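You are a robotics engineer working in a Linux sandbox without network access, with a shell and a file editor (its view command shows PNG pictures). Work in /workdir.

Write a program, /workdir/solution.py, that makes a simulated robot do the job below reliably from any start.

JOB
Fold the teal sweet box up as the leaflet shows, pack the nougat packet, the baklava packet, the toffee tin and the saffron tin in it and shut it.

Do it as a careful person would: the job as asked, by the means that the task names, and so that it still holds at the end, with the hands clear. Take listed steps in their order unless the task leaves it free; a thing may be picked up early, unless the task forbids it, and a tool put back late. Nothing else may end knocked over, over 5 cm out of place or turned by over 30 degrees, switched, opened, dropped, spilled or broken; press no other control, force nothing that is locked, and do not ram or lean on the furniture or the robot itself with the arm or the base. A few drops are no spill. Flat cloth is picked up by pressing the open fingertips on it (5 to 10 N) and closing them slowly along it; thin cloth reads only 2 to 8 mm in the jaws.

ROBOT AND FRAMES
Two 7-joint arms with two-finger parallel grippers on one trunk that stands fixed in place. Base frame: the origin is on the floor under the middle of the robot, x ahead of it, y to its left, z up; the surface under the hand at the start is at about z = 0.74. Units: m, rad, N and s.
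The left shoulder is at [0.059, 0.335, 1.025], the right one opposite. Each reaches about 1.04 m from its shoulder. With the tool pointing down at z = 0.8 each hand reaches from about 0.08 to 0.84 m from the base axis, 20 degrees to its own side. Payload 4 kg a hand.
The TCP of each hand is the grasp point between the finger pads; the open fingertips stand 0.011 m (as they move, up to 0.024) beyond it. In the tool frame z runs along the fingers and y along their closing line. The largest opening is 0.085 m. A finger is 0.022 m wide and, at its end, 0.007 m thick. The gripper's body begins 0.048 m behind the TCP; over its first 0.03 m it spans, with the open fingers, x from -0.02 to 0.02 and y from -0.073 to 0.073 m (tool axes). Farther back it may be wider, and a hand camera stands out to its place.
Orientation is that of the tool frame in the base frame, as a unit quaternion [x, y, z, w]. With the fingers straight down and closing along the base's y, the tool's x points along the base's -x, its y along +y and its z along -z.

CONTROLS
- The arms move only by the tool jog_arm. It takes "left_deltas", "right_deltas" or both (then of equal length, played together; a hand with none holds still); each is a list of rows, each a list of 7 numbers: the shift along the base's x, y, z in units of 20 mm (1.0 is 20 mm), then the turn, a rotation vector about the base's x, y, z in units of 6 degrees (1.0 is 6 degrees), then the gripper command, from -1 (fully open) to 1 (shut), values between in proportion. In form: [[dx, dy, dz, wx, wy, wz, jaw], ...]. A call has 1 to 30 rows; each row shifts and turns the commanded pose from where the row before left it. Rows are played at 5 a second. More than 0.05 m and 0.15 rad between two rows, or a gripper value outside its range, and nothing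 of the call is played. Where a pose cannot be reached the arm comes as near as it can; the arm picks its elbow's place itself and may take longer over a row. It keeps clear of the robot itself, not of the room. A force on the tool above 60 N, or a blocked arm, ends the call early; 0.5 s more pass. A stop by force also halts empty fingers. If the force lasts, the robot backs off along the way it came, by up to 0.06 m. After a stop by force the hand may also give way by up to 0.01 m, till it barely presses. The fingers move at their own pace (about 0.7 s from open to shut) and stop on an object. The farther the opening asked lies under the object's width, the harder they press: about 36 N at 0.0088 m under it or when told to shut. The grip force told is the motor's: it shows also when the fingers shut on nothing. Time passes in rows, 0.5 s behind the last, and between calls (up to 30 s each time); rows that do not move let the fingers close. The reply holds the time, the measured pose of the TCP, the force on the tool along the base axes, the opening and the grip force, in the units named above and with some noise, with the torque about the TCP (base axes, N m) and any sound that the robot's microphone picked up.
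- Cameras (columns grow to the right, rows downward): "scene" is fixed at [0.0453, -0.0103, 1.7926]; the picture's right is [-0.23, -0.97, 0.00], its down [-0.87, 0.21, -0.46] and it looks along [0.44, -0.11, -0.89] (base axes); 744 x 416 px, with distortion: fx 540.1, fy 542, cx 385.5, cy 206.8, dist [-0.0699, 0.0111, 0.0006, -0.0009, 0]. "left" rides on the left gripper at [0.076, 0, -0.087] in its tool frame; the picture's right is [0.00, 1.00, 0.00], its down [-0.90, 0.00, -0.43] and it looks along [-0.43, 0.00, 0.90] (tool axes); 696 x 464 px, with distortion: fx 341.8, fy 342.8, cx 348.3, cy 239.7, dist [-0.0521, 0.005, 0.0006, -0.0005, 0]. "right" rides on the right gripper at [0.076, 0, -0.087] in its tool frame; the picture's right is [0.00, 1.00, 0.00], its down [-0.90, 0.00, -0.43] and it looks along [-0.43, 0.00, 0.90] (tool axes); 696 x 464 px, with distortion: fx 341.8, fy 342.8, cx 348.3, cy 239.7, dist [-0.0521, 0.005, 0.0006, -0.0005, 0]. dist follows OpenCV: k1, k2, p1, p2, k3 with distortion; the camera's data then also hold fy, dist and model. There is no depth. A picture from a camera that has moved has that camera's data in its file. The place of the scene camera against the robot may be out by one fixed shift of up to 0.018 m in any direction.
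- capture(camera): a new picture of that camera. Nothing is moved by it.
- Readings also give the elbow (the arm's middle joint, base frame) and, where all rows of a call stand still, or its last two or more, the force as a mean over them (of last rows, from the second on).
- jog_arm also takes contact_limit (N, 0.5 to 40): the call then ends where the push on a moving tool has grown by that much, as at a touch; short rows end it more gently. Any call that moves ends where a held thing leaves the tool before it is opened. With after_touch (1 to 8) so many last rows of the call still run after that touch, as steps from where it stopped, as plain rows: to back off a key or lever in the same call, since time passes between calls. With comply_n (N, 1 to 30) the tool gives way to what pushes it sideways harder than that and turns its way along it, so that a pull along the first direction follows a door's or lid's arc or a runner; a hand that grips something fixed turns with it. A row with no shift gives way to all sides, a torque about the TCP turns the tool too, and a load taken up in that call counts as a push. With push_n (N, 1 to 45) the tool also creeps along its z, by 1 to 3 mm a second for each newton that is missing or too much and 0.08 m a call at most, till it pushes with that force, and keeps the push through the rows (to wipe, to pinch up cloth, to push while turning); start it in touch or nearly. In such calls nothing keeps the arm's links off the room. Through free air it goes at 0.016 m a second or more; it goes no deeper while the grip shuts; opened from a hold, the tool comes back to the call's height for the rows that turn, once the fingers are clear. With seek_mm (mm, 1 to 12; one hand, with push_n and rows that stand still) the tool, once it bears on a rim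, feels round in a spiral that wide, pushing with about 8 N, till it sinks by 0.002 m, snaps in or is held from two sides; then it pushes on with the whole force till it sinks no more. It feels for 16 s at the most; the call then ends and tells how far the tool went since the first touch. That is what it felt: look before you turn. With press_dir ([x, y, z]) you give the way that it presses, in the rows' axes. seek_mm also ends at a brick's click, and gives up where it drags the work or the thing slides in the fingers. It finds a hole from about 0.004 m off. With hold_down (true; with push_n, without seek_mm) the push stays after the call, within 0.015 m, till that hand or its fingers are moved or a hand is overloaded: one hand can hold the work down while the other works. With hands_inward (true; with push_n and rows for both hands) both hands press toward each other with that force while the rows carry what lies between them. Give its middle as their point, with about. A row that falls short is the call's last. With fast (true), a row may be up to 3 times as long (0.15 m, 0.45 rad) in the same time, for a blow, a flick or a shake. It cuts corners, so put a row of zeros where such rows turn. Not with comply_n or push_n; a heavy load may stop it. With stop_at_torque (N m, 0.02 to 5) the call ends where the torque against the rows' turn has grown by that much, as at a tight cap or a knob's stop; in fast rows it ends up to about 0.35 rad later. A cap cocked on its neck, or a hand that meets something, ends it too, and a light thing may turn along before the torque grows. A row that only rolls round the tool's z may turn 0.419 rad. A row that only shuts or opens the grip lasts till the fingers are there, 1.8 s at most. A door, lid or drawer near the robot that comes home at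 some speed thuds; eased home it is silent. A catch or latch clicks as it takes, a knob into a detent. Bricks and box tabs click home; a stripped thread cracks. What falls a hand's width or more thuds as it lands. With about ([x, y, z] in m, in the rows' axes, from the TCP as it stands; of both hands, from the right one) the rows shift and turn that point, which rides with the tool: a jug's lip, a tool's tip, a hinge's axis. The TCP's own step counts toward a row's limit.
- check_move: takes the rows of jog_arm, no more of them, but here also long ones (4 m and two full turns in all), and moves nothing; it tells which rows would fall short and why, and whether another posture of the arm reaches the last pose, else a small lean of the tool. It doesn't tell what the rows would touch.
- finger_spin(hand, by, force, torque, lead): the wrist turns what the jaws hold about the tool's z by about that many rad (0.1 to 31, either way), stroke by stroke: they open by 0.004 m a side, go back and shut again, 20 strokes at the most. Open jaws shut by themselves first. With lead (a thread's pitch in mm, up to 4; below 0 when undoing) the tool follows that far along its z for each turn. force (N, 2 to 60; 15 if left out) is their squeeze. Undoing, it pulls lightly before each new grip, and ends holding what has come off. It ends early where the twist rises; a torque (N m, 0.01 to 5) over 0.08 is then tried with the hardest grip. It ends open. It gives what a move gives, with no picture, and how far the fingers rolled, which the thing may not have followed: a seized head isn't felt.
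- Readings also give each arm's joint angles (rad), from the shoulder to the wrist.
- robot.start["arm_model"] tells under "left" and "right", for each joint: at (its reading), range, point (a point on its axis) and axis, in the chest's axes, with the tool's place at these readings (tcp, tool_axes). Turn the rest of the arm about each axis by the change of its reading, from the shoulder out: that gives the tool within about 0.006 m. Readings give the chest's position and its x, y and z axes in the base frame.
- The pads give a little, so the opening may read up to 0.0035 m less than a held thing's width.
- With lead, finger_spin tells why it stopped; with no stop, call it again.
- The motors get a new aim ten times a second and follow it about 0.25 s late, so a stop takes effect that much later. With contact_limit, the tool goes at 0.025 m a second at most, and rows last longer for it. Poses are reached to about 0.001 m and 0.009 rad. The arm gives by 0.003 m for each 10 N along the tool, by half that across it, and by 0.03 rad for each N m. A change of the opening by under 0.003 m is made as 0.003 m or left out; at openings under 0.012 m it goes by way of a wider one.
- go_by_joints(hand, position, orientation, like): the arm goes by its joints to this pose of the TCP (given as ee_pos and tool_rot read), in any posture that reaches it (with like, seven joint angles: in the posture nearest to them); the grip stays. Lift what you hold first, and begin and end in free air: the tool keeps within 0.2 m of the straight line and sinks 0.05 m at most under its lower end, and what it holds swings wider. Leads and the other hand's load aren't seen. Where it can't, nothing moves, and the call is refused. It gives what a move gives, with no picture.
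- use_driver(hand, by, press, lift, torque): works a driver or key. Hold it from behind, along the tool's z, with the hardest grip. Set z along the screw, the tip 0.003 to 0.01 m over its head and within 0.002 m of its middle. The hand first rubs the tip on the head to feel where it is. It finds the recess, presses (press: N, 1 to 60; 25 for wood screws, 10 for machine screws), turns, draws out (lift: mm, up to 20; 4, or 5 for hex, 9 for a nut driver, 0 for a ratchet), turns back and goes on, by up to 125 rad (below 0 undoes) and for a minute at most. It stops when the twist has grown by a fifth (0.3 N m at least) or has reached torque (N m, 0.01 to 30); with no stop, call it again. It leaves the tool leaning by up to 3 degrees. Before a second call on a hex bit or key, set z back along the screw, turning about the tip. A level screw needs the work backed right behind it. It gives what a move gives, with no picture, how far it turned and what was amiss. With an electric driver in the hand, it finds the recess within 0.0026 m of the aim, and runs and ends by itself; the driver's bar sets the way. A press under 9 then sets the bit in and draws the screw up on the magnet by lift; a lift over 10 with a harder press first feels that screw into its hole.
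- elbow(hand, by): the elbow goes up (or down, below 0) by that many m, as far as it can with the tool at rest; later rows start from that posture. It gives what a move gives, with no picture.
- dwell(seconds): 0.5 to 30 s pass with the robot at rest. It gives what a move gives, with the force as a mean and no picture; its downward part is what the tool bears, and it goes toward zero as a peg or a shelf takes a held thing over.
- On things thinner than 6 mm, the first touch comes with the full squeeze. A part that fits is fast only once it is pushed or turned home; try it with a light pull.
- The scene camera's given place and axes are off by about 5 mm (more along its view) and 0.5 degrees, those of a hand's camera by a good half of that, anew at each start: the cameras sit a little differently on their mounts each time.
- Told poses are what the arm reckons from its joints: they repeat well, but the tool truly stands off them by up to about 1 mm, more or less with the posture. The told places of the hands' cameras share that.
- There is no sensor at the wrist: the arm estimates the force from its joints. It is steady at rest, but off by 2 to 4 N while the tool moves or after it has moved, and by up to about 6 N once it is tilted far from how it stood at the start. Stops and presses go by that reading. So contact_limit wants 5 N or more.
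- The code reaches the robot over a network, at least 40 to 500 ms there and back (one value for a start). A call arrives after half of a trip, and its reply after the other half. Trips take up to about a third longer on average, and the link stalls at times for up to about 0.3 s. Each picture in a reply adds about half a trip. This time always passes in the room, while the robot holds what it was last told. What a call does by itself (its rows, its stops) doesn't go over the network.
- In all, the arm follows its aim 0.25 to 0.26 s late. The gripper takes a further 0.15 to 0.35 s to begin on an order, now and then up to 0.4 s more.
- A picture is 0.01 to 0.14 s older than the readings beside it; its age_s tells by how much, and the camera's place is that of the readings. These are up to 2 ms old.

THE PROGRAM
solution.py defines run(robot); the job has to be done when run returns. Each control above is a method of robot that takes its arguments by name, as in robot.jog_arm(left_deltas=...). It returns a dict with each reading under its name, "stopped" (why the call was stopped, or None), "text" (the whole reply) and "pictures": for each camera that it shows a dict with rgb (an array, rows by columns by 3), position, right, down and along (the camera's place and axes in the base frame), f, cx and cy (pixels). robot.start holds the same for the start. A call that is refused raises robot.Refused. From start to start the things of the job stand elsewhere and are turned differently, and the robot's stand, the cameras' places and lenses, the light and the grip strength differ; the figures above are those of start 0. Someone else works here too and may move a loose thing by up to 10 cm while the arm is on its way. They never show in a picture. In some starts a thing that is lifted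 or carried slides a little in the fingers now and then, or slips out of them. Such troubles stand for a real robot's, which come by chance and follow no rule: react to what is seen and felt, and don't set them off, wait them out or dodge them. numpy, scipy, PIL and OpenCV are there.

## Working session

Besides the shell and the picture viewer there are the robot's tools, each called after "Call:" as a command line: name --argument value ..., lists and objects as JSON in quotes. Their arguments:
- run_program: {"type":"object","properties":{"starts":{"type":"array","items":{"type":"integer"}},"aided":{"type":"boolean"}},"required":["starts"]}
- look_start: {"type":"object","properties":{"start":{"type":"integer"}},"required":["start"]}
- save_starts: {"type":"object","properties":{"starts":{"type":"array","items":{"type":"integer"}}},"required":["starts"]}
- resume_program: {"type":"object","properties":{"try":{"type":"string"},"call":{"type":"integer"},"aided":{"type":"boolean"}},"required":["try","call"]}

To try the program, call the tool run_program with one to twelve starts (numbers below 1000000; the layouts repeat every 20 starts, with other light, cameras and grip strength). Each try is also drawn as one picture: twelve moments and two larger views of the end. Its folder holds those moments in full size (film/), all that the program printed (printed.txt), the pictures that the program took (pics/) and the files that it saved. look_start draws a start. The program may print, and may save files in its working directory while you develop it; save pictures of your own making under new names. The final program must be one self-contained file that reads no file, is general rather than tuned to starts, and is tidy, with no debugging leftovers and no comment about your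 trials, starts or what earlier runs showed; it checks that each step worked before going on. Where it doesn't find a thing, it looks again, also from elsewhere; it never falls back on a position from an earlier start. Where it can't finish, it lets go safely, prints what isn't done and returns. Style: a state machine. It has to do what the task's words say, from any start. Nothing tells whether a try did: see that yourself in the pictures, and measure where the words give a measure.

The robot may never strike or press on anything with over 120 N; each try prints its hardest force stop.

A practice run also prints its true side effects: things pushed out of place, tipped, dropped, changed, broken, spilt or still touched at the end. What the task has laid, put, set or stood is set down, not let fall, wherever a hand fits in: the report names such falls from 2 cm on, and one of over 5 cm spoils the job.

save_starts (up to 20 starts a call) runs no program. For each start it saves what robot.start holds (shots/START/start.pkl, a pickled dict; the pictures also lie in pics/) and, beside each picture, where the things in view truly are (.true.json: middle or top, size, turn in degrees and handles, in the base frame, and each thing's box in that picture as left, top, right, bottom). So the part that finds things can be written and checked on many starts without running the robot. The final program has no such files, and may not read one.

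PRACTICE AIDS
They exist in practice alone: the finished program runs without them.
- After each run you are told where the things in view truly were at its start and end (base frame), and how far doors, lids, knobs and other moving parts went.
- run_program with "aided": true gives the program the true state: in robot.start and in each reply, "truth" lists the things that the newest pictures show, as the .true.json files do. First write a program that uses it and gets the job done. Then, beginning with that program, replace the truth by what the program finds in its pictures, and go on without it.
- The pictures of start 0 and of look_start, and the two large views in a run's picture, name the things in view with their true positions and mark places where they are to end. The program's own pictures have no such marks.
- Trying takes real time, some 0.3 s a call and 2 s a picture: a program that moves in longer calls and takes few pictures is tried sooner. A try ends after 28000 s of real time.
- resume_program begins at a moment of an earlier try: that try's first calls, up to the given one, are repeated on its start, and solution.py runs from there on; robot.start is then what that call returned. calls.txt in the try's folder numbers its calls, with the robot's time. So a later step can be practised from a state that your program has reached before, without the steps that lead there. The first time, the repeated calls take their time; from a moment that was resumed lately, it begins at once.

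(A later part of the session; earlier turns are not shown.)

```bash
cd /workdir/dev; cat f/c_box.py f/d_sweets.py
```

```text
# ---------------------------------------------------------------- seeing the box

def mirrored(half):
    return half + [(-u, v) for u, v in reversed(half)]


def blank():
    """The panels of the flat blank: name -> (parent, point on the crease, way out, outline)."""
    panels = {
        "base": (None, (0, 0), (0, 1), mirrored([(96.5, -91.8), (96.5, 91.5)])),
        "front wall": ("base", (0, 91.5), (0, 1), mirrored([(97, 91.5), (97, 139.7)])),
        "wall top": ("front wall", (0, 139.7), (0, 1), mirrored([(94, 139.7), (94, 146.3)])),
        "inner wall": ("wall top", (0, 146.3), (0, 1), mirrored(
            [(93, 146.3), (91, 193.5), (69, 193.5), (67, 197), (37, 197), (35, 193.5)])),
        "back wall": ("base", (0, -91.8), (0, -1), mirrored([(96.5, -139.7), (96.5, -91.8)])),
        "lid": ("back wall", (0, -139.7), (0, -1), mirrored([(92, -312.7), (92, -139.7)])),
        "flap": ("lid", (0, -312.7), (0, -1), mirrored([(75.5, -352), (87, -312.7)])),
    }
    for end, s in (("near", -1), ("far", 1)):
        def side(*outline):
            return [(s * u, v) for u, v in outline[::s]]
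        panels[end + " side"] = ("base", (s * 96.5, 0), (s, 0), side(
            (96.5, -88), (143.8, -88), (143.8, 88), (96.5, 88)))
        panels[end + " front ear"] = (end + " side", (0, 88), (0, 1), side(
            (99, 88), (142, 88), (142, 129), (132, 149), (99, 149)))
        panels[end + " back ear"] = (end + " side", (0, -88), (0, -1), side(
            (99.7, -142.7), (132, -142.7), (142, -123), (142, -88), (99.7, -88)))
        panels[end + " wing"] = ("lid", (s * 92, 0), (s, 0), side(
            (92, -305.6), (132, -290), (132, -189), (124, -173), (116, -161), (107, -151), (99, -146.3), (92, -145)))
    return panels


PANELS = blank()
NAMES = list(PANELS)
ANGLE = {name: 3 + i for i, name in enumerate(NAMES) if i}
MOUNT = {name: slice(18 + 6 * i, 24 + 6 * i) for i, name in enumerate(("scene", L, R))}


def lineage(name):
    return [name] + lineage(PANELS[name][0]) if PANELS[name][0] else []


MOVED_BY = np.array([[joint in lineage(name) for joint in ANGLE] for name in NAMES])


class View:
    """A picture with its camera, and what is teal, not teal or hidden by the robot in it."""

    def __init__(self, name, picture, limbs):
        self.name, self.rgb = name, np.asarray(picture["rgb"], np.float32)
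        self.told = np.array(picture["position"]) * 1000, np.array([picture[k] for k in ("right", "down", "along")])
        self.focal = np.array([picture["f"], picture.get("fy", picture["f"])])
        self.centre = np.array([picture["cx"], picture["cy"]])
        self.dist = picture.get("dist", [0] * 5)
        self.mount(np.zeros(6))
        self.balance = np.ones(3, np.float32)
        red, green, blue = cv2.split(cv2.GaussianBlur(self.rgb, (0, 0), 0.8))
        bright = cv2.max(red, cv2.max(green, blue))
        self.chroma = (green + blue) / 2 - red
        self.tealness = (cv2.min(green, blue) - red) / (bright + 15)
        self.hidden = np.zeros(red.shape, np.uint8)
        pixels, depths = self.project(limbs[:, :3])
        for pixel, depth, radius in zip(pixels, depths, limbs[:, 3]):
            if depth > radius + 5 and np.abs(pixel).max() < 1500:
                cv2.circle(self.hidden, (int(pixel[0]), int(pixel[1])), int(self.focal[0] * radius / depth), 1, -1)
        teal = (self.tealness > 0.2) & (bright > 40)
        self.vote = np.where(teal, 1, np.where((self.hidden > 0) | (bright < 40), 0, -1)).astype(np.float32)

    def mount(self, error):
        place, axes = self.told
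        self.place, self.axes = place + error[:3] @ axes, turn(error[3:]).T @ axes

    def project(self, points):
        """Pixels and depths of points of the base frame."""
        seen = (points - self.place) @ self.axes.T
        depth = seen[..., 2]
        x, y = np.moveaxis(seen[..., :2] / np.maximum(depth, 15)[..., None], -1, 0)
        k1, k2, p1, p2, k3 = self.dist
        r2 = np.minimum(x * x + y * y, 2.5)
        gain = 1 + r2 * (k1 + r2 * (k2 + r2 * k3))
        bent = [x * gain + 2 * p1 * x * y + p2 * (r2 + 2 * x * x), y * gain + p1 * (r2 + 2 * y * y) + 2 * p2 * x * y]
        return np.stack(bent, -1) * self.focal + self.centre, depth

    @staticmethod
    def sample(image, pixels, outside=0):
        return cv2.remap(image, pixels.astype(np.float32), None, cv2.INTER_LINEAR, borderValue=(outside,) * 3)

    def plan(self, image, middle, half, step):
        """The image as seen from above, on the level square of that half width about middle."""
        reach = np.arange(-half, half + step / 2, step)
        x, y = np.meshgrid(reach, reach, indexing="ij")
        pixels, depth = self.project(np.stack([x, y, 0 * x], -1) + middle)
        return self.sample(image, np.where(depth[..., None] > 30, pixels, -9))


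class Shape:
    """The box at one state: where its panels and creases are in the base frame."""

    def __init__(self, state):
        frame = Frame(*state[:4])
        self.placing, self.creases = {None: (frame.axes, frame.origin)}, []
        for name, (parent, crease, out, _) in PANELS.items():
            axes, origin = self.placing[parent]
            if parent:
                crease, axis = np.array([*crease, CARD / 2]), np.array([out[1], -out[0], 0])
                self.creases.append((axes @ crease + origin, axes @ axis))
                fold = turn(axis * state[ANGLE[name]])
                axes, origin = axes @ fold, axes @ (crease - fold @ crease) + origin
            self.placing[name] = axes, origin

    def faces(self, view):
        """The rim points of the face that each panel turns to the camera, with their ways out and panels."""
        points, outward = [], []
        for name in NAMES:
            axes, origin = self.placing[name]
            inside = (view.place - origin) @ axes[:, 2] > CARD / 2
            points.append(RIMS[name][0] @ axes[:, :2].T + origin + inside * CARD * axes[:, 2])
            outward.append(RIMS[name][1] @ axes[:, :2].T)
        return np.vstack(points), np.vstack(outward)

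    def silhouette(self, view, points=None):
        pixels, depth = view.project(self.faces(view)[0] if points is None else points)
        image = np.zeros(view.vote.shape, np.uint8)
        fixed = np.round(np.clip(pixels, -3000, 3000) * 8).astype(np.int32)
        for part in RIM_PARTS:
            cv2.fillPoly(image, [fixed[part]], 1, shift=3)
        return image


def rim(outline, step=7):
    """Points along an anticlockwise outline, and the way out at each (none at the corners)."""
    points, outward = [], []
    for a, b in zip(np.array(outline, float), np.roll(outline, -1, 0)):
        length = np.linalg.norm(b - a)
        count = int(length // step)
        points += [a] + [a + (b - a) * (i + 0.5) / count for i in range(count)]
        outward += [(0, 0)] + [((b - a)[1] / length, (a - b)[0] / length)] * count
    return np.array(points), np.array(outward)


RIMS = {name: rim(panel[3]) for name, panel in PANELS.items()}
RIM_PANEL = np.concatenate([np.full(len(RIMS[name][0]), i) for i, name in enumerate(NAMES)])
RIM_PARTS = [np.flatnonzero(RIM_PANEL == i) for i in range(len(NAMES))]


class Box:
    """A running estimate of the box's place, its crease angles and the cameras' mounting errors."""

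    def __init__(self):
        self.state = np.concatenate([[550, 0, 742, 0], np.zeros(32)])
        spread = [0, 0, 6, 0] + [0] * 14 + [7, 7, 10, 0.6, 0.6, 0.6] + [3, 3, 4, 0.35, 0.35, 0.35] * 2
        self.covariance = np.diag(np.square(spread, dtype=float))
        self.firm = {}   # angles of the creases that are locked

    @property
    def frame(self):
        return Frame(*self.state[:4])

    def __getitem__(self, name):
        return self.state[ANGLE[name]]

    def __setitem__(self, name, angle):
        self.state[ANGLE[name]] = angle

    def loosen(self, index, spread):
        self.covariance[index, :] = self.covariance[:, index] = 0
        self.covariance[index, index] = spread ** 2

    def agreement(self, views, state):
        """The area (mm2) of teal inside the box's silhouettes, less that of anything else."""
        shape, total = Shape(state), 0
        for view in views:
            scale = np.linalg.norm(view.place - state[:3]) / view.focal[0]
            total += cv2.sumElems(view.vote * shape.silhouette(view))[0] * scale ** 2
        return total

    def edges(self, view, state, reach):
        """How far the teal's edge lies off the model's along its silhouette, and how that changes with the state."""
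        view.mount(state[MOUNT[view.name]])
        shape = Shape(state)
        points, outward = shape.faces(view)
        silhouette = shape.silhouette(view, points)
        pixels, depth = view.project(points)
        slopes = np.stack([view.project(points + e)[0] - pixels for e in np.eye(3)], -1)
        normal = np.cross(outward, [shape.placing[name][0][:, 2] for name in np.array(NAMES)[RIM_PANEL]])
        along = np.einsum("nij,nj->ni", slopes, normal)
        across = along[:, ::-1] * (1, -1) / np.maximum(np.linalg.norm(along, axis=1), 1e-9)[:, None]
        across *= np.sign(np.einsum("nij,nj,ni->n", slopes, outward, across))[:, None]
        scale = view.focal[0] / np.maximum(depth, 40)
        beyond = (pixels + across * np.maximum(2.5 * scale, 2)[:, None])[None]
        free = (view.sample(silhouette, beyond)[0] == 0) & (view.sample(view.hidden, beyond, 1)[0] == 0)
        keep = np.flatnonzero(free & across.any(1) & (depth > 40))
        if not len(keep):
            return np.zeros(0), np.zeros((0, len(state))), np.zeros(0), 0
        points, pixels, across, scale = points[keep], pixels[keep], across[keep], scale[keep]
        pitch = np.maximum(reach * scale / 12, 0.6)
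        steps = np.arange(-16, 17)
        line = pixels[:, None] + steps[:, None] * (across * pitch[:, None])[:, None]
        chroma, tealness = view.sample(view.chroma, line), view.sample(view.tealness, line)
        fall = chroma[:, 2:-4] - chroma[:, 4:-2]
        fits = (tealness[:, :-8] > 0.22) & (tealness[:, 8:] < 0.18)
        best = np.argmax(fall[:, 1:-1] * fits * np.exp(-(steps[4:-4] / 12) ** 2), 1)
        rows = np.arange(len(keep))
        before, peak, after = (fall[rows, best + i] for i in range(3))
        found = fits[rows, best] & (peak > 3) & (peak >= before) & (peak >= after)
        offset = (best - 12 + 0.5 * (after - before) / np.maximum(2 * peak - before - after, 1e-6)) * pitch
        slope = np.einsum("nij,ni->nj", slopes[keep], across)

        def swing(centre, axis):
            return np.radians(np.cross(points - centre, slope) @ axis)
        change = np.zeros((len(keep), len(state)))
        change[:, :3], change[:, 3] = slope, swing(state[:3], UP)
        change[:, 4:18] = np.transpose([swing(*crease) for crease in shape.creases]) * MOVED_BY[RIM_PANEL[keep]]
        change[:, MOUNT[view.name]] = -np.hstack([slope @ view.axes.T, swing(view.place, view.axes.T)])
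        noise = np.hypot(0.35, 0.5 * scale)
        self.debug = pixels, across, offset, found, keep, scale
        return (offset / noise)[found], (change / noise[:, None])[found], (offset / scale)[found], len(keep)

    def fit(self, views, reaches=(14, 9, 6, 4, 3)):
        """Updates the estimate by the edges in the views; tells how many edge points agree, and of how many."""
        prior, state = self.state, self.state.copy()
        for reach in reaches:
            offset, change, miss, count = zip(*(self.edges(view, state, reach) for view in views))
            offset, change, miss = map(np.concatenate, (offset, change, miss))
            weight = 0.15 / (1 + (2.5 * miss / reach) ** 2) ** 2
            information = change.T @ (change * weight[:, None])
            posterior = np.linalg.solve(np.eye(len(state)) + self.covariance @ information, self.covariance)
            state = prior + posterior @ (change.T @ (weight * offset) + information @ (state - prior))
        self.state, self.covariance = state, posterior
        for view in views:
            view.mount(state[MOUNT[view.name]])
        return int(np.sum(np.abs(miss) < 2)), sum(count)

    def follow(self, views, expected):
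        """Brings the estimate up to date after a step that should have left these crease angles."""
        for name, angle in self.firm.items():
            self[name] = angle
        before = self.state.copy()
        for name, angle in expected.items():
            self[name] = angle
        for index, spread in ((0, 12), (1, 12), (3, 3)):
            self.loosen(index, spread)
        for name, index in ANGLE.items():
            self.loosen(index, 0.7 if name in self.firm else 10 if name in expected else 4 if abs(self[name]) > 3 else 0.7)
        goal, covariance, tries = self.state, self.covariance, []
        for half, yaws in ((0, ()), (132, range(-36, 37, 4))):
            self.state, self.covariance = goal.copy(), covariance
            if half:
                self.search(views, half, yaws)
            if expected:
                undone = (before - goal) * (np.arange(len(goal)) >= 4)
                share = max((0, 0.25, 0.5, 0.75, 1, -0.2),
                            key=lambda f: self.agreement(views, self.state + f * undone) - 250 * abs(f))
                self.state = self.state + share * undone
            good, count = self.fit(views)
            tries.append((good, count, self.state, self.covariance))
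            if good > max(40, 0.62 * count):
                break
        good, count, self.state, self.covariance = max(tries, key=lambda result: result[0])
        self.quality = good, count, len(tries)
        if good < max(25, 0.35 * count):
            self.state, self.covariance = before, covariance
            return False
        return True

    def take_height(self, z, spread=0.4):
        """Corrects the estimate by a touch of the mat."""
        gain = self.covariance[:, 2] / (self.covariance[2, 2] + spread ** 2)
        self.state = self.state + gain * (z - self.state[2])
        self.covariance = self.covariance - np.outer(gain, self.covariance[2])

    def end_calibration(self):
        for index in (2, *range(18, 36)):
            self.loosen(index, 0)

    def height_along(self, way):
        """The height of the box's highest edge near that way of the box frame."""
        shape = Shape(np.concatenate([np.zeros(4), self.state[4:]]))
        points = np.vstack([RIMS[name][0] @ shape.placing[name][0][:, :2].T + shape.placing[name][1] for name in NAMES])
        track = np.vstack([np.linspace(a[:2], b[:2], 12) for a, b in zip(way, way[1:])])
        near = np.linalg.norm(points[:, None, :2] - track, axis=2).min(1) < 75
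        return points[near, 2].max(initial=0)

    def grey_balance(self, view):
        """The gains that make the mat round the box grey, or None where too little of it shows."""
        inside = Shape(self.state).silhouette(view)
        ring = cv2.dilate(inside, np.ones((19, 19), np.uint8)) > cv2.dilate(inside, np.ones((9, 9), np.uint8))
        colours = view.rgb[ring & (view.vote < 0)]
        if len(colours) < 800:
            return None
        grey = np.median(colours, 0)
        return grey.mean() / grey

    def search(self, views, half, yaws):
        """Moves the estimate to where the box's shape matches the teal best, within half of where it is."""
        step, best = 6, (-np.inf, None)
        middle = self.state[:3] + 10 * UP
        votes = [view.plan(view.vote, middle, 372 + half // step * step, step) for view in views]
        for yaw in yaws:
            state = self.state + np.eye(36)[3] * yaw
            shape = Shape(state)
            match = sum(cv2.matchTemplate(vote, view.plan(shape.silhouette(view).astype(np.float32), middle, 372, step), cv2.TM_CCORR)
                        for view, vote in zip(views, votes))
            state[:2] += (np.array(np.unravel_index(match.argmax(), match.shape)) - half // step) * step
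            best = max(best, (match.max(), state), key=lambda pair: pair[0])
        self.state = best[1]


def limbs(readings, own=None):
    """Balls (x, y, z, radius) that cover the robot's arms and hands."""
    balls = []
    for hand in HANDS:
        axes = Rotation.from_quat(readings[hand + "_tool_rot"]).as_matrix()
        tcp, elbow = (np.array(readings[hand + key]) * 1000 for key in ("_ee_pos", "_elbow"))
        half = readings[hand + "_finger_gap"] * 500

        def tool(x, y, z, radius):
            return [*(tcp + axes @ (x, y, z)), radius]
        chains = [[tool(0, s * (half + 3), 16, 14), tool(0, s * (half + 12), -22, 20), tool(0, s * 56, -55, 24)] for s in (-1, 1)]
        chains.append([tool(0, 0, -52, 34), tool(0, 0, -85, 50)])
        if hand != own:
            chains.append([tool(0, 0, -110, 55), tool(0, 0, TIP - WRIST, 72), [*elbow, 78], [*SHOULDER[hand], 75]])
            chains.append([tool(80, 0, -100, 36), tool(70, 0, -165, 48)])
        for chain in chains:
            balls += [np.linspace(a, b, 10) for a, b in zip(chain, chain[1:])]
    return np.vstack(balls)


# ------------------------------------------------------------- seeing the sweets

class Sweet:
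    """A packet or tin: its size, the colour that tells it, and its place (u, v) in the box."""

    def __init__(self, name, size, tint, slot):
        self.name, self.size, self.tint, self.slot = name, size, tint, slot
        self.round = size[0] == size[1]
        if self.round:
            angles = np.arange(0, 360, 10)
            self.outward = np.stack([cosd(angles), sind(angles)], 1)
            self.points = self.outward * size[0] / 2
        else:
            points, outward = rim(np.array(mirrored([(1, -1), (1, 1)])) * size[:2] / 2)
            self.points, self.outward = points[outward.any(1)], outward[outward.any(1)]
        self.place = None   # x, y and yaw in the base frame, as last seen

    def rim(self):
        """Points of its outline in the base frame, where it was last seen."""
        return Frame(*self.place[:2], 0, self.place[2]).point(np.pad(self.points, ((0, 0), (0, 1))))

    def cue(self, view):
        """How much each pixel has the sweet's colour, from 0 to 1."""
        red, green, blue = cv2.split(cv2.GaussianBlur(view.rgb, (0, 0), 0.8) * view.balance)
        bright = cv2.max(red, cv2.max(green, blue)) + 25
        teal = cv2.dilate((view.tealness > 0.16).astype(np.uint8), np.ones((3, 3), np.uint8))
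        return np.clip(self.tint(red / bright, green / bright, blue / bright), 0, 1) * (1 - teal)

    def spots(self, views, middle, half):
        """The likeliest places within half of middle: patches of the colour on a plain ground."""
        step, colour, pattern, seen = 4, 0, 0, 0
        for view in views:
            visible = view.plan((view.hidden == 0).astype(np.float32), middle, half + 80, step)
            grey = np.log(view.plan(view.rgb[..., 1], middle, half + 80, step) + 30)
            colour += view.plan(self.cue(view), middle, half + 80, step) * visible
            pattern += (np.abs(grey - cv2.medianBlur(grey, 5)) > 0.04) * visible
            seen += visible
        colour, pattern = colour / np.maximum(seen, 1), pattern / np.maximum(seen, 1)

        def ring(image):
            return 1.7 * cv2.blur(image, (39, 39)) - 0.7 * cv2.blur(image, (25, 25))
        plain = np.clip(1.6 - 4 * ring(pattern), 0, 1)
        match = ((cv2.blur(colour, (11, 11)) - 2 * ring(colour)) * plain)[20:-20, 20:-20].copy()
        spots = []
        for _ in range(3):
            i, j = np.unravel_index(match.argmax(), match.shape)
            if match[i, j] > 0.04:
                spots.append(middle + (i * step - half, j * step - half, 0))
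                self.dbg.append((match[i, j], ring(pattern)[i + 20, j + 20]))
            cv2.circle(match, (int(j), int(i)), 15, 0, -1)
        return spots

    def contrast(self, views, places, top, grown=0):
        """For each place, how sharply the pictures change across the silhouette, from 0 to 1."""
        cos, sin = cosd(places[:, 2:]), sind(places[:, 2:])

        def turned(p):
            return np.stack([p[:, 0] * cos - p[:, 1] * sin, p[:, 0] * sin + p[:, 1] * cos, 0 * p[:, 0] * cos], -1)
        points, outward = turned(self.points + grown * self.outward), turned(self.outward)
        points[..., :2] += places[:, None, :2]
        sharp = seen = 0
        for view in views:
            points[..., 2] = top - self.size[2] * (np.sum((view.place - points) * outward, -1) > 0)
            margin = max(1.2, 1.3 * np.linalg.norm(view.place - points[0, 0]) / view.focal[0])
            inner, outer = (view.project(points + s * margin * outward)[0] for s in (-1, 1))
            visible = view.sample(view.hidden, outer, 1) == 0
            change = np.linalg.norm(view.sample(view.rgb, inner) - view.sample(view.rgb, outer), axis=-1)
            sharp, seen = sharp + (change / (change + 30) * visible).mean(1), seen + visible.mean(1)
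        return sharp / np.maximum(seen, 0.6)

    def match(self, views, spot):
        """The outline that fits best about that spot: its place, and how far it stands out of its ground."""
        place = np.array([*spot[:2], 0])
        for reach, step, swing, turn_step in ((12, 4, 90, 10), (4, 2, 10, 5), (1.5, 0.75, 4, 2)):
            shifts = np.arange(-reach, reach + 0.1, step)
            turns = [0] if self.round else np.arange(-swing, swing + 0.1, turn_step)
            places = place + np.stack(np.meshgrid(shifts, shifts, turns), -1).reshape(-1, 3)
            sharp = self.contrast(views, places, spot[2])
            place = places[sharp.argmax()]
        return place, sharp.max() - self.contrast(views, place[None], spot[2], 9)[0]

    def find(self, views, middle, half, floor):
        """Looks for the sweet, standing at the height floor within half of middle; tells whether it is there."""
        self.debug, self.dbg = [], []
        for spot in self.spots(views, np.array([*middle[:2], floor + self.size[2]]), half):
            place, fit = self.match(views, spot)
            self.debug.append((place, fit))
            if fit > 0.22:
                self.place = place
                return True
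        return False


def sweets():
    return [
        Sweet("nougat packet", (85, 42, 20), lambda r, g, b: (g - np.maximum(r, b) - 0.005) / 0.08, (35, -37)),
        Sweet("toffee tin", (52, 52, 19), lambda r, g, b: (np.minimum(r, 1.2 * g) - b - 0.25) / 0.2, (37, 41)),
        Sweet("baklava packet", (75, 46, 20), lambda r, g, b: (np.minimum(r - b, r - 2 * g + b) - 0.05) / 0.2, (-35, -36)),
        Sweet("saffron tin", (52, 52, 19), lambda r, g, b: (np.minimum(b - r, r - g) - 0.01) / 0.08, (-37, 39)),
    ]
```

```bash
cd /workdir/dev; sed -n 1,300p f/e_job.py
```

```text
# ----------------------------------------------------------------------- the job

CAMERAS = ("scene", L, R)
LOCKED = {"front wall": 89.4, "wall top": 90, "inner wall": 89.3, "near side": 89.2, "far side": 89.2,
          "near front ear": 89.6, "far front ear": 89.6}
BACK_CREASE = np.array([-91.8, CARD / 2])   # v and w of the back wall's crease
LID_CREASE = np.array([-91.8, 49.4])        # and of the lid's, with the back wall upright
LID_LENGTH, WALL = 173, 47.9


class Job:
    """The state machine: each state does one step, checks it and returns the next state."""

    STEPS = {
        "survey": "finding the box",
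        "near_side": "folding the near side up",
        "far_side": "folding the far side up",
        "front_ears": "folding the front ears in",
        "inner_wall": "creasing the inner wall",
        "front_wall": "creasing the front wall",
        "roll_over": "rolling the front wall over the ears",
        "lock": "locking the inner wall",
        "back_ears": "folding the back ears in",
        "near_wing": "folding the near wing",
        "far_wing": "folding the far wing",
        "flap": "folding the lid's flap",
        "lift_lid": "lifting the lid off the mat",
        "back_wall": "raising the back wall",
        "pack": "packing the sweets",
        "shut": "shutting the lid",
    }

    def __init__(self, robot):
        self.robot, self.arms, self.box = robot, Arms(robot), Box()
        self.sweets = sweets()
        self.unpacked = list(self.sweets)
        self.balances = {}
        self.folding = {}     # the crease angles that the step in hand should leave
        self.carried = None   # the hand that holds a sweet, and where it took it
        self.setbacks = dict.fromkeys(self.STEPS, 0)
        self.state = "survey"

    def run(self):
        while self.state:
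            try:
                self.state = getattr(self, self.state)()
            except Setback as setback:
                print(f"Setback in {self.STEPS[self.state]}: {setback}")
                self.setbacks[self.state] += 1
                self.back_off()
                if self.setbacks[self.state] > (8 if self.state == "pack" else 4):
                    steps = list(self.STEPS)
                    print("Not done: " + ", ".join(self.STEPS[step] for step in steps[steps.index(self.state):]))
                    return
                self.state = setback.resume or self.state
        print("The box is folded, packed and shut.")

    # Looking and getting about

    def view(self, camera, reply):
        view = View(camera, reply["pictures"][camera], limbs(reply, camera))
        view.mount(self.box.state[MOUNT[camera]])
        view.balance = self.balances.get(camera, view.balance)
        return view

    def views(self, cameras=CAMERAS):
        return [self.view(camera, self.robot.capture(camera=camera)) for camera in cameras]

    def look(self, expected=None, cameras=CAMERAS):
        """Follows the box in new pictures, and returns them."""
        views = self.views(cameras)
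        if not self.box.follow(views, expected or {}):
            raise Setback("the box isn't seen well")
        self.arms.frame = self.box.frame
        return views

    def check_fold(self, least, resume=None):
        """Sees that the creases in hand have stayed bent, together by least degrees or more."""
        self.look(self.folding)
        names, self.folding = list(self.folding), {}
        if sum(self.box[name] for name in names) < least:
            raise Setback(f"the {names[0]} didn't stay folded", resume)

    def travel(self, **ways):
        """Lifts the hands clear of the box and takes them along these ways; the last pose of each is its goal."""
        arms, plans = self.arms, {}
        for hand, way in ways.items():
            here = at(*arms.pose(hand)[:4], arms.pose(hand)[4:6])
            height = max(self.box.height_along([here, *way]) + 28, 75)
            across = [at(*pose[:2], max(pose[2], height), pose[3], pose[4:6], pose[6]) for pose in way]
            plans[hand] = [here, at(w=max(here[2], height))] + across
        count = max(map(len, plans.values()))
        arms.move(**{hand: plan + [STILL] * (count - len(plan)) + [ways[hand][-1], STILL] for hand, plan in plans.items()})
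        for hand in ways:
            arms.sync(hand)

    def approach(self, **ways):
        """Travels, and makes sure that the box is still where it was."""
        self.travel(**ways)
        before = self.box.state[:4].copy()
        views = self.look()
        if np.abs((self.box.state[:4] - before) * (1, 1, 0, 3)).max() > 12:
            raise Setback("the box has moved")
        return views

    def back_off(self):
        """Puts back what is carried, lets go of the box and draws both hands clear of it."""
        arms = self.arms
        for _ in range(2):
            try:
                if self.carried:
                    (hand, pose), self.carried = self.carried, None
                    if arms.gap(hand) > arms.aim(hand)[6] + 1:
                        self.travel(**{hand: [arms.frame.from_base(pose) + shift(w=20)]})
                        self.set_down(hand, arms.frame.from_base(pose))
                ways = {}
                for hand in HANDS:
                    here = arms.pose(hand)
                    gap = min(here[6] + 18, 85) if here[6] > arms.aim(hand)[6] + 1.5 else KEEP
                    back = here[:3] - attitude(here)[:, 2] * max(0, min(90, 200 - here[2]))
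                    ways[hand] = [at(*here[:3]), at(gap=gap), STILL, STILL, STILL, at(*back)]
                arms.move(**ways)
                self.look(self.folding)
                return
            except Setback as setback:
                print(f"While backing off: {setback}")

    def spot_sweets(self, views, sweets):
        for sweet in sweets:
            sweet.find(views, self.box.frame.point([0, -80, 0]), 620, self.box.state[2] - 2)

    def clear_lane(self, views, v_range, lanes):
        """The first of these u at which no sweet lies in a finger's way over that range of v."""
        self.spot_sweets(views, self.sweets)
        rims = [self.box.frame.local(sweet.rim()) for sweet in self.sweets if sweet.place is not None]
        rims = np.vstack([np.full((1, 3), 1e3), *rims])
        along = np.maximum(np.maximum(v_range[0] - rims[:, 1], rims[:, 1] - v_range[1]), 0)
        return max(lanes, key=lambda u: min(np.hypot(rims[:, 0] - u, along).min(), 28))

    # Folding a panel that lies flat

    def stroke(self, edge, hold, steps):
        """Plays (pose, push) steps, with the holding hand bearing against the push."""
        self.arms.move(**{edge.hand: [pose for pose, _ in steps],
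                          hold.hand: [hold.against(-0.55 * push * edge.out[:2]) for _, push in steps]})

    def land(self, edge, hold, gap):
        """Presses the box down and feels for the mat just outside the edge."""
        arms, outside = self.arms, edge.length + 6
        doubt = min(2 * np.sqrt(self.box.covariance[2, 2]), 5)
        arms.move(**{edge.hand: [edge.at(outside, 9 + doubt, gap), edge.at(outside, -4 - doubt, gap), STILL],
                     hold.hand: [hold.above(0), hold.against()]})
        floor = arms.pose(edge.hand)[2] - edge.crease[2]
        if doubt and abs(floor) < 2 + 2 * doubt:
            self.box.take_height(self.box.state[2] + floor + 0.7)
            self.look()
            self.box.end_calibration()
            floor = arms.pose(edge.hand)[2] - edge.crease[2]
        if floor > 2:
            raise Setback("the finger didn't reach the mat")
        edge.crease[2] += floor

    def break_crease(self, edge, hold, push):
        """Lifts the edge by friction: the two fingertips take turns, so that one gets a grip low on it."""
        self.land(edge, hold, 24)
        steps = [(0, 0, 6, -4, 0), (0, push / 2, 6, -4, 0), (0, push, 5, -4, 0), (0, push, 0, -4, 3)]
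        steps += [(0, push, 0, -4, 6)] * 2 + [(0, push, 0, 4, 6)] * 2
        steps += [(a, push * min(1, 1.45 - a / 40), 0, 4, 6) for a in (3, 6, 9, 12, 15, 18, 21, 25, 30, 35)]
        self.stroke(edge, hold, [(edge.rocked(edge.arc(a, force, down), twist, roll), force * cosd(a))
                                 for a, force, down, twist, roll in steps])
        if self.arms.give(edge.hand) @ edge.out < 2.5:
            raise Setback("the finger slipped off the edge")

    def fold_panel(self, name, edge, hold, push, over, rest, via=()):
        """Folds a panel up and on along the (distance, w) points of over, and sees that it rests at about rest."""
        length, scale = edge.length, edge.length / 47
        if self.box[name] > 0.7 * rest:
            return
        self.approach(**{edge.hand: [*via, edge.at(length + 6, 30, 24)], hold.hand: [hold.above(20)]})
        self.folding = {name: rest}
        self.break_crease(edge, hold, push)
        back = [edge.at(length + 5, 31 * scale, 24), edge.at(length + 9, 12), edge.at(length + 5, 2), edge.at(length - 3, 2)]
        up = [edge.at(38 * scale, 3)] + [edge.at(d * scale, w * scale) for d, w in ((35, 9), (30, 16), (20, 23), (3, 27))]
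        self.arms.move(**{edge.hand: back + up + [edge.at(*point) for point in over],
                          hold.hand: [hold.against()] * 4 + [hold.against(-4 * edge.out[:2])]})
        self.check_fold(0.7 * rest)

    def fold_side(self, name, s, via=()):
        edge = Edge(self.arms, L, (s * 96.5, 18), (s, 0), 47, 180)
        over = [(-13, 26), (-24, 25), (-24, 25), (-3, 45), (16, 85)]
        self.fold_panel(name, edge, Hold(self.arms, R, -40 * s, -12), 20 - 2 * s, over, 63, via)

    def fold_wing(self, name, s, via):
        edge = Edge(self.arms, R, (s * 92, -258), (s, 0), 40, -180)
        over = [(-11, 22), (-22, 18), (-28, 10), (-31, 0), (-31, 0), (-20, 22), (-3, 38), (10, 80)]
        self.fold_panel(name, edge, Hold(self.arms, L, -50 * s, -228), 19.5 - 1.5 * s, over, 90, via)

    # The states

    def survey(self):
        arms, box, again = self.arms, self.box, self.setbacks["survey"]
        views = self.views() if again else [self.view(camera, self.robot.start) for camera in CAMERAS]
        box.search(views, 330, (0,))
        box.follow(views, {})
        arms.frame = box.frame
        arms.move(left=[arms.reachable(L, at(0, 130 + 40 * again, 250, 180, (0, 0), 0)), STILL],
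                  right=[arms.reachable(R, at(0, -260 - 40 * again, 250, -180, (0, 0), 0)), STILL], swing=16, fast=True)
        for view in self.look():
            balance = box.grey_balance(view)
            if balance is not None:
                self.balances[view.name] = balance
        self.travel(left=[at(-100, 170, 170, 180, (0, 0), 0)], right=[Hold(arms, R, 40, -12).above(110) + shift(v=-60)])
        arms.raise_elbows(*HANDS)
        self.look()
        return "near_side"

    def near_side(self):
        self.fold_side("near side", -1)
        return "far_side"

    def far_side(self):
        self.fold_side("far side", 1, [at(-100, 70, 85, 180, (0, 0), 0), at(0, 90, 95, 180, (0, 0), 0)])
        return "front_ears"

    def front_ears(self):
        arms = self.arms

        def finger(s, angle):
            off = np.interp(angle, (140, 172), (12, 7))
            u = 100 - 42 * sind(angle) + off * cosd(angle) + 14 * max(0, 1 - angle / 30)
            v = 88 + 42 * cosd(angle) + off * sind(angle)
            lean = (s * 12 * cosd(angle), 16 + 4 * sind(angle))
            return arms.reachable(L, at(s * u, v, 9 + 8 * sind(angle), 180 + 0.45 * s * angle, lean, 0))
        hold = Hold(arms, R, -40, -12)
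        for s, name in ((1, "far front ear"), (-1, "near front ear")):
            if self.box[name] > 70:
                continue
            start = arms.reachable(L, finger(s, 0) + shift(u=8 * s))
            self.travel(left=[start + shift(w=45)], right=[hold.above(8)])
            self.folding = {name: 88}
            arms.move(left=[start, *[finger(s, a) for a in (0, 20, 45, 70, 95, 120, 145, 160, 172)], STILL],
                      right=[hold.against()], step=30)
            arms.go(L, *[finger(s, a) for a in (140, 110, 80)], at(v=120, w=85, spin=180 + 20 * s))
            self.check_fold(70)
        return "inner_wall"

    def front_lane(self, views):
        return self.clear_lane(views, (195, 235), (-10, 10, -30, 30, -48, 48))

    def leaning(self, u, lean_u, *points):
        """Poses of the left finger, back toward the front wall, from (v, w, lean_v) points."""
        return [self.arms.reachable(L, at(u, v, w, 180, (lean_u, lean), 0)) for v, w, lean in points]

    def inner_wall(self):
        arms = self.arms
        if self.box["wall top"] + self.box["inner wall"] > 45:
            return "front_wall"
        self.travel(left=[arms.reachable(L, at(0, 200, 130, 180, (0, 0), 0))])
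        u = self.front_lane(self.look())
        edge, hold = Edge(arms, L, (u, 143), (0, 1), 50, 180, 6, 5), Hold(arms, R, u, 8)
        self.approach(left=[edge.at(56, 30)], right=[hold.above(20)])
        self.folding = {"inner wall": 32, "wall top": 32}
        self.land(edge, hold, 0)
        steps = [(0, 0, 5), (0, 6, 5), (0, 12, 3)] + [(a, 12, 0) for a in (4, 8, 12, 16, 20, 27, 32, 40, 46)] + [(53, 9, 0), (60, 7, 0)]
        self.stroke(edge, hold, [(edge.arc(*step), step[1] * cosd(step[0])) for step in steps])
        if arms.give(L) @ edge.out < 2.5:
            raise Setback("the finger slipped off the edge")
        arms.move(left=[edge.at(16, 43), *self.leaning(u, 0, (185, 44, 5), (206, 24, 18), (206, 7, 30))], right=[hold.against()])
        arms.go(L, *self.leaning(u, 0, (196, 6, 30), (192, 9, 30), (187, 15, 30), (179, 22, 30), (164, 28, 30),
                                 (146, 31, 30), (133, 29, 30), (124, 24, 30)), step=20)
        arms.go(L, *self.leaning(u, 0, (146, 33, 30), (172, 40, 30), (184, 56, 28), (178, 80, 27)))
        self.check_fold(35)
        return "front_wall"

    def front_wall(self):
        arms = self.arms
        u = np.clip(arms.pose(R)[0], -30, 30)
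        hold = Hold(arms, R, u, 8)

        def grip(wall, slope, along=20, gap=0):
            """The jaws on the inner wall, with the front wall at that angle."""
            v, w = (91.5, CARD / 2) + 48.2 * np.array([cosd(wall), sind(wall)]) + along * np.array([cosd(slope), sind(slope)])
            return arms.reachable(L, jaws(u, v, w, 180, (0, 90 - slope), gap))
        wall = max(self.box["front wall"], 0)
        slope = 63 + wall * 0.7
        self.travel(left=[grip(wall, slope, 76, 44)], right=[hold.above(8)])
        arms.move(left=[grip(wall, slope, 22, 44)], right=[hold.against()])
        arms.go(L, grip(wall, slope, 20, 8), grip(wall, slope), STILL, STILL, jaw=14)
        self.check_pinch(L, "the inner wall")
        self.folding = {"front wall": 33}
        pull = [grip(*angles) for angles in ((12, 68), (24, 75), (36, 82), (50, 88), (62, 92), (74, 95)) if angles[0] > wall]
        arms.go(L, *pull, STILL, grip(52, 92), grip(32, 88), grip(32, 88, gap=26), STILL, STILL, grip(32, 88, 70, 26))
        self.check_fold(20)
        return "roll_over"

    def check_pinch(self, hand, what):
        if not 1.5 < self.arms.gap(hand) < 6:
            raise Setback(f"the fingers missed {what}")
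```

```bash
cd /workdir/dev; sed -n 300,600p f/e_job.py
```

```text
    def side_grip(self, s, v):
        """The right hand's pose on a side wall that stands upright."""
        pose = at(s * 96.5, v, 18, -270, (0, -20), 0)
        while self.arms.stretch(R, pose) > 712 and pose[5] > -40:
            pose[5] -= 1
        return pose

    def roll_over(self):
        """The left finger rolls the front wall over the ears, while the right hand stands each side upright in turn."""
        arms = self.arms

        def pinch(s, pose, press):
            arms.go(R, pose + shift(16 * s, -20, 65, 44), pose + shift(u=16 * s, gap=44))
            arms.go(R, pose + shift(u=2 * s, gap=9), pose, STILL, STILL, arms.loaded(R, pose, press * UP), jaw=12)
            self.check_pinch(R, "the side wall")

        def release(pose):
            arms.go(R, pose, pose + shift(gap=22), STILL, STILL, pose + shift(0, -15, 65, 22))
        near, far = self.side_grip(-1, -20), self.side_grip(1, -55)
        self.travel(left=self.leaning(35, 4, (180, 75, 25)), right=[near + shift(-16, -20, 65, 44)])
        arms.raise_elbows(*HANDS)
        self.look()
        arms.go(L, *self.leaning(35, 4, (168, 34, 33), (166, 32, 33)))
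        pinch(-1, near, 10)
        arms.go(L, *self.leaning(35, 4, (146, 30, 35), (135, 38, 35), (121, 47, 35), (105, 55, 34), (88, 62, 31)), step=18)
        arms.go(L, *self.leaning(35, 4, (70, 64, 25), (58, 62, 20), (53, 59, 18)), step=14)
        release(near)
        pinch(1, far, 0)
        arms.go(L, *self.leaning(35, 4, (51, 50, 18), (49, 40, 18)), step=8)
        release(far)
        self.folding = {name: self.box[name] for name in LOCKED}
        self.look(dict(LOCKED, **{"wall top": 65, "inner wall": 40}))
        return "lock"

    def lock(self):
        """The left jaws bite the doubled wall together, and the right finger presses its tabs into their slots."""
        arms, clicks = self.arms, self.arms.clicks
        lean_u = arms.reachable(L, at(55, 75, 15, 180, (12, 0)))[4]

        def bite(inner, outer, w, lean=0):
            return jaws(55, (inner + outer) / 2, w + 11 * abs(sind(lean_u)), 180, (lean_u, lean), outer - inner)

        def finger(v, w, lean=(-10, -20)):
            return arms.reachable(R, at(-54, v, w, -270, lean, 0))
        hold, top = Hold(arms, R, -38, 5, force=20), finger(88, 59, (-20, -18))
        try:
            arms.move(left=[at(lean=(max(lean_u, 4), 22))],
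                      right=[at(0, -70, 100, gap=0), finger(10, 85), finger(46, 62), finger(47, 38)])
            arms.go(L, at(35, 50, 52), at(50, 72, 80, 180, (lean_u, 8)), bite(44, 99, 75), STILL, STILL, bite(44, 99, 54), bite(44, 98, 40))
            arms.move(left=[bite(44, 97, 36), bite(47, 95, 28), bite(52, 94, 22)], right=[finger(48, 30), finger(50, 22), finger(54, 15)])
            arms.move(left=[STILL, bite(56, 94, 17, -2), bite(61, 94, 13, -5), bite(66, 94, 9, -7)],
                      right=[finger(35, 16), hold.above(8), hold.above(0), hold.against()])
            for _ in range(4):
                arms.go(L, bite(86, 86, 10, -7), STILL, STILL)
                arms.go(L, bite(86, 86, 11, 4), bite(86, 86, 12, 15), STILL, swing=6)
                arms.go(L, bite(88, 88, 11), STILL)
                if arms.gap(L) < 11:
                    break
            arms.go(R, hold.above(0), hold.above(60), top + shift(w=14), top)
            for force in (30, 42, 42):
                arms.move(left=[STILL, at(gap=13), STILL, STILL, STILL], right=[arms.loaded(R, top - shift(w=5), force * UP)])
                if arms.clicks > clicks:
                    break
                arms.go(L, at(gap=0), STILL, STILL, STILL)
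            arms.go(L, at(gap=26), STILL, STILL)
            arms.move(left=[STILL, at(w=85)], right=[top, top + shift(w=30)])
        except Setback as setback:
            if arms.clicks == clicks:
                raise Setback(str(setback), "roll_over")
            self.back_off()
        if arms.clicks == clicks:
            raise Setback("the tabs didn't click", "roll_over")
        self.box.firm, self.folding = LOCKED, {}
        return "back_ears"

    def back_ears(self):
        arms = self.arms

        def finger(s, angle, off=15, w=24):
            u, v = 96.5 - 40 * sind(angle) + off * cosd(angle), -88 - 40 * cosd(angle) - off * sind(angle)
            return arms.reachable(R, at(s * u, v, w, -180, (0, -10), 0))
        hold = Hold(arms, L, 0, 42, 22)
        if arms.aim(R)[3] < -200:
            arms.go(R, at(w=100), at(-110, -60, 110, lean=(0, 0), gap=0), at(-130, -140, 110))
            arms.go(R, at(spin=-180), swing=23)
        for s, name in ((-1, "near back ear"), (1, "far back ear")):
            if self.box[name] > 75:
                continue
            self.approach(left=[hold.above(20)], right=[finger(s, 0, 24, 75)])
            self.folding = {name: 90}
            arms.move(left=[hold.above(0), hold.against()], right=[STILL, finger(s, 0, 24)])
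            arms.go(R, *[finger(s, a) for a in (0, 30, 60, 90, 120)], finger(s, 150, 13), finger(s, 172, 8), STILL, step=24)
            arms.go(R, finger(s, 140), finger(s, 100), finger(s, 75, 18), finger(s, 75, 18, 75))
            self.check_fold(75)
        return "near_wing"

    def near_wing(self):
        self.fold_wing("near wing", -1, [at(60, -260, 100, -180, (0, 0), 0), at(-150, -300, 100, -180, (0, 0), 0)])
        return "far_wing"

    def far_wing(self):
        self.fold_wing("far wing", 1, [at(-110, -310, 85, -180, (0, 0), 0), at(0, -330, 90, -180, (0, 0), 0)])
        return "flap"

    def flap(self):
        """The flap is folded only square: it must spring back, to bear on the front wall and hold the lid shut."""
        arms = self.arms
        self.travel(right=[arms.reachable(R, at(60, -340, 130, -200, (0, 0), 0))])
        u = self.clear_lane(self.look(), (-385, -352), (0, 20, -20, 38, -38))
        edge = Edge(arms, R, (u, -312.7), (0, -1), 39.3, -270)
        over = [(-5, 25), (-5, 25), (15, 28), (28, 40), (20, 75)]
        self.fold_panel("flap", edge, Hold(arms, L, u, -205, 20), 20, over, 47)
        return "lift_lid"

    def lift_lid(self):
        """Lifts the lid by its near wing, far enough for the back wall's crease to keep it off the mat."""
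        arms = self.arms

        def wing(angle, pull=0, gap=0, height=16):
            v, w = BACK_CREASE + (165 + pull) * np.array([-cosd(angle), sind(angle)]) + height * np.array([sind(angle), cosd(angle)])
            return arms.reachable(R, jaws(-91.5, v, w, -270, (0, 0.8 * angle - 20), gap))
        hold, start = Hold(arms, L, 0, 42, 22), max(self.box["back wall"], 0)
        self.travel(left=[hold.above(60)], right=[wing(start, gap=30, height=75)])
        arms.raise_elbows(L)
        self.approach(left=[hold.above(20)])
        arms.move(left=[hold.above(0), hold.against()], jaw=20,
                  right=[STILL, wing(start, gap=30), wing(start, gap=8), wing(start), STILL, STILL])
        self.check_pinch(R, "the wing")
        self.folding = {"back wall": 15, "lid": 0}
        arc = ((4, 1), (10, 3), (18, 4), (26, 4), (34, 3), (45, 2), (56, 1))
        arms.go(R, *[wing(angle, pull) for angle, pull in arc if angle > start], step=36)
        arms.go(R, wing(44), wing(32), wing(20), wing(20, gap=24), STILL, STILL, wing(20, gap=24, height=62))
        self.check_fold(8)
        return "back_wall"

    def behind_lid(self, angle, along, lean):
        """The right finger on the outside of the lid: to 90 the back wall turns with it, then the lid alone."""
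        crease, along = (BACK_CREASE, along + WALL) if angle <= 90 else (LID_CREASE, along)
        touch = crease + along * np.array([-cosd(angle), sind(angle)]) - CARD / 2 * np.array([sind(angle), cosd(angle)])
        return self.arms.reachable(R, at(0, *(touch - 11 * np.array([cosd(lean), sind(lean)])), -270, (0, -lean), 0))

    def under_lid(self, angle):
        """The right finger as a wedge under the lid's end."""
        end = BACK_CREASE + (WALL + LID_LENGTH + 1.5) * np.array([-cosd(angle), sind(angle)])
        tip = end + 25 * np.array([sind(30), -cosd(30)]) - 11 * np.array([cosd(30), sind(30)])
        return self.arms.reachable(R, at(0, *tip, -270, (0, -30), 0))

    def back_wall(self):
        arms, box = self.arms, self.box
        hold, angle = Hold(arms, L, 0, 42, 22), max(box["back wall"] + box["lid"] - 3, 10)
        start = self.under_lid(angle) + shift(v=-30)
        self.travel(left=[hold.above(8)], right=[start + shift(0, -30, 60)])
        rise = [self.under_lid(a) for a in (14, 23, 34, 46, 60) if a > angle]
        rise += [self.behind_lid(75, 148, 28), self.behind_lid(90, 148, 22)]
        self.folding = {"back wall": 30.5, "lid": 0}
        arms.move(left=[hold.against()], right=[start, *rise, self.behind_lid(98, 148, 22), STILL])
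        arms.go(R, *rise[::-1][:4], self.under_lid(34), self.under_lid(34) + shift(0, -50, 40))
        self.check_fold(24, "lift_lid")
        return "pack"

    def seek(self, sweet):
        """Finds the sweet beside the box, from ever new places; tells whether it did."""
        arms = self.arms
        if sweet.find(self.look(), self.box.frame.point([0, -80, 0]), 620, self.box.state[2] - 2):
            return True
        for u, v in ((-40, 0), (-150, 60), (90, 40)):
            self.travel(left=[arms.reachable(L, at(u, 330 + v, 250, 190, (0, 0), 0))],
                        right=[arms.reachable(R, at(u, -440 - v, 250, -190, (0, 0), 0))])
            if sweet.find(self.look(), self.box.frame.point([0, -80, 0]), 620, self.box.state[2] - 2):
                return True
        return False

    def grasp_pose(self, hand, sweet):
        """The pose with the jaws just round the sweet, their camera turned away from the box if it can be."""
        arms, side = self.arms, SIGN[hand]
        u, v, _ = arms.frame.local([*sweet.place[:2], 0])
        if not sweet.round:
            spin = (sweet.place[2] - arms.frame.yaw - side * 230 + 90) % 180 - 90 + side * 230
        else:
            spin = side * (270 if arms.stretch(hand, at(u, v, 0, 0, (0, 0))) > 300 else 180)
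        return arms.reachable(hand, jaws(u, v, 2.5, spin, (0, 0), sweet.size[1]), most_lean=15)

    def set_down(self, hand, pose):
        arms = self.arms
        arms.go(hand, pose + shift(w=12), STILL)
        arms.go(hand, pose - shift(w=3), contact_limit=7)
        arms.go(hand, at(gap=pose[6] + 11), STILL, STILL, STILL)
        self.carried = None
        arms.go(hand, at(w=110))

    def pick_up(self, hand, sweet):
        arms, width = self.arms, sweet.size[1]
        opening = shift(gap=min(28, 85 - width))
        for _ in range(3):
            grasp = self.grasp_pose(hand, sweet)
            self.travel(**{hand: [grasp + opening + shift(w=100)]})
            for height in (100, 45):
                arms.go(hand, grasp + opening + shift(w=height), STILL)
                before = sweet.place
                if not sweet.find(self.views([hand]), before, 130, self.box.state[2] - 2):
                    raise Setback(f"the {sweet.name} isn't where it was seen")
                turned = abs((sweet.place[2] - before[2] + 90) % 180 - 90)
                if np.linalg.norm(sweet.place[:2] - before[:2]) > 12 or turned > 15:
                    break
                finer = self.grasp_pose(hand, sweet)
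                finer[3] += 180 * np.round((grasp[3] - finer[3]) / 180)
                grasp = finer
            else:
                grasp -= shift(gap=3.5)
                arms.go(hand, grasp + opening + shift(w=25), grasp + opening, STILL, grasp + shift(gap=11), grasp, STILL, STILL)
                self.carried = hand, arms.frame.to_base(grasp)
                arms.go(hand, at(w=30), STILL)
                if not self.holds(hand):
                    raise Setback(f"the fingers didn't get the {sweet.name}")
                return grasp
        raise Setback(f"the {sweet.name} keeps moving")

    def holds(self, hand):
        return self.arms.readings[hand + "_gripper_force"] > 2

    def packed(self, sweet, views):
        """Whether the views show the sweet lying in the tray."""
        frame = self.box.frame
        return (sweet.find(views, frame.origin, 90, frame.origin[2] + CARD)
                and np.all(np.abs(frame.local(sweet.rim())[:, :2]) < (97, 92)))

    def pack(self):
        arms, sweet = self.arms, self.unpacked[0]
        away = {L: at(0, 230, 150, 270, (0, 0), 0), R: at(0, -370, 200, -270, (0, 0), 0)}
        in_the_way = {hand: [arms.reachable(hand, away[hand])] for hand in HANDS if abs(arms.pose(hand)[1]) < 150}
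        if in_the_way:
            self.travel(**in_the_way)
        if not self.seek(sweet):
            raise Setback(f"the {sweet.name} isn't seen")
        if not self.packed(sweet, self.views(["scene"])):
            hand = L if arms.frame.local([*sweet.place[:2], 0])[1] > -80 else R
            grasp = self.pick_up(hand, sweet)
            spin = SIGN[hand] * 270
            lean = turn([0, 0, spin - grasp[3]])[:2, :2] @ grasp[4:6]
            place = jaws(*sweet.slot, CARD + 5, spin, lean, grasp[6])
            self.travel(**{hand: [place + shift(w=62)]})
            if not self.holds(hand):
                raise Setback(f"the {sweet.name} slipped out")
            before = self.box.state[:2].copy()
            self.look(cameras=("scene", hand))
            if np.linalg.norm(self.box.state[:2] - before) > 12:
                self.travel(**{hand: [place + shift(w=62)]})
            self.set_down(hand, place)
            if not self.packed(sweet, self.views([hand, "scene"])):
                raise Setback(f"the {sweet.name} isn't seen in the box")
        self.unpacked.remove(sweet)
        return "pack" if self.unpacked else "shut"

    def on_flap(self, lid, flap):
        """The left finger on the outside of the flap, at those angles of the lid and the flap."""
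        way = np.array([sind(lid + flap), cosd(lid + flap)])
        v, w = LID_CREASE + LID_LENGTH * np.array([sind(lid), cosd(lid)]) + 22 * way + CARD / 2 * np.array([-way[1], way[0]])
        return self.arms.reachable(L, at(0, v + 11 * cosd(15), w - 11 * sind(15), 270, (0, 15), 0))

    def shut(self):
        arms, box = self.arms, self.box
        angle = box["back wall"] + box["lid"]
        stop = arms.reachable(L, at(0, 105, 14, 270, (0, 28), 0))
        brace = arms.reachable(R, at(0, -93.3 - 11 * cosd(15), 43 - 11 * sind(15), -270, (0, -15), 0))
        way = [self.under_lid(a) for a in (34, 46, 60) if a > angle - 5]
        way += [self.behind_lid(a, 140, lean) for a, lean in ((75, 28), (90, 22), (110, 20), (130, 22), (145, 25), (158, 25))]
        self.approach(left=[stop + shift(0, 35, 70)], right=[way[0] + shift(0, -54, 60)])
        self.folding = {"lid": 92, "back wall": 89, "flap": 88}
        arms.move(left=[stop + shift(v=10), stop], right=[way[0] + shift(v=-14)])
        arms.go(R, *way, STILL)

        # The left finger takes the lid over by its flap, and the right one goes to back the wall.
        rest = np.clip(box["flap"], 45, 60)
        arms.go(L, stop + shift(v=14), stop + shift(0, 50, 60), at(v=150, w=130),
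                self.on_flap(68, rest) + shift(w=22), STILL, self.on_flap(68, rest + 9), STILL)
        arms.go(R, way[-1] + shift(0, -14, 20), brace + shift(0, -20, 55), brace + shift(v=-10), STILL, brace, STILL)
        tuck = ((70, 68, 3), (72, 82, 4.5), (73, 92, 5.5), (73.5, 106, 6), (76.5, 106, 6), (79.5, 103, 6))
        arms.move(left=[pose for lid, flap, push in tuck for pose in (arms.loaded(L, self.on_flap(lid, flap), (0, push, 0)), STILL)],
                  right=[pose for _, _, push in tuck for pose in (arms.loaded(R, brace, (0, -push, 0)), STILL)])
        arms.move(left=[self.on_flap(80, 92), self.on_flap(80, 92) + shift(v=14), STILL], right=[brace], step=10)

        def on_lid(lid):
            v, w = LID_CREASE + 160 * np.array([sind(lid), cosd(lid)]) + (11 * cosd(15) - 21, 1.5 + 11 * sind(15))
            return arms.reachable(L, at(0, v, w, 270, (0, 15), 0))
        arms.go(L, at(v=115, w=112), on_lid(80) + shift(v=21, w=25), on_lid(80) + shift(w=6), STILL)
        arms.go(L, on_lid(84), on_lid(87), on_lid(89), on_lid(91), contact_limit=12)
        arms.move(left=[at(w=75), at(0, 170, 190)], right=[brace + shift(v=-15), at(0, -220, 190)])
        self.robot.dwell(seconds=2)
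        self.look(self.folding)
        if box["back wall"] < 82 or box["back wall"] + box["lid"] < 177:
            raise Setback("the lid didn't stay shut")
        return None


def run(robot):
    Job(robot).run()
```

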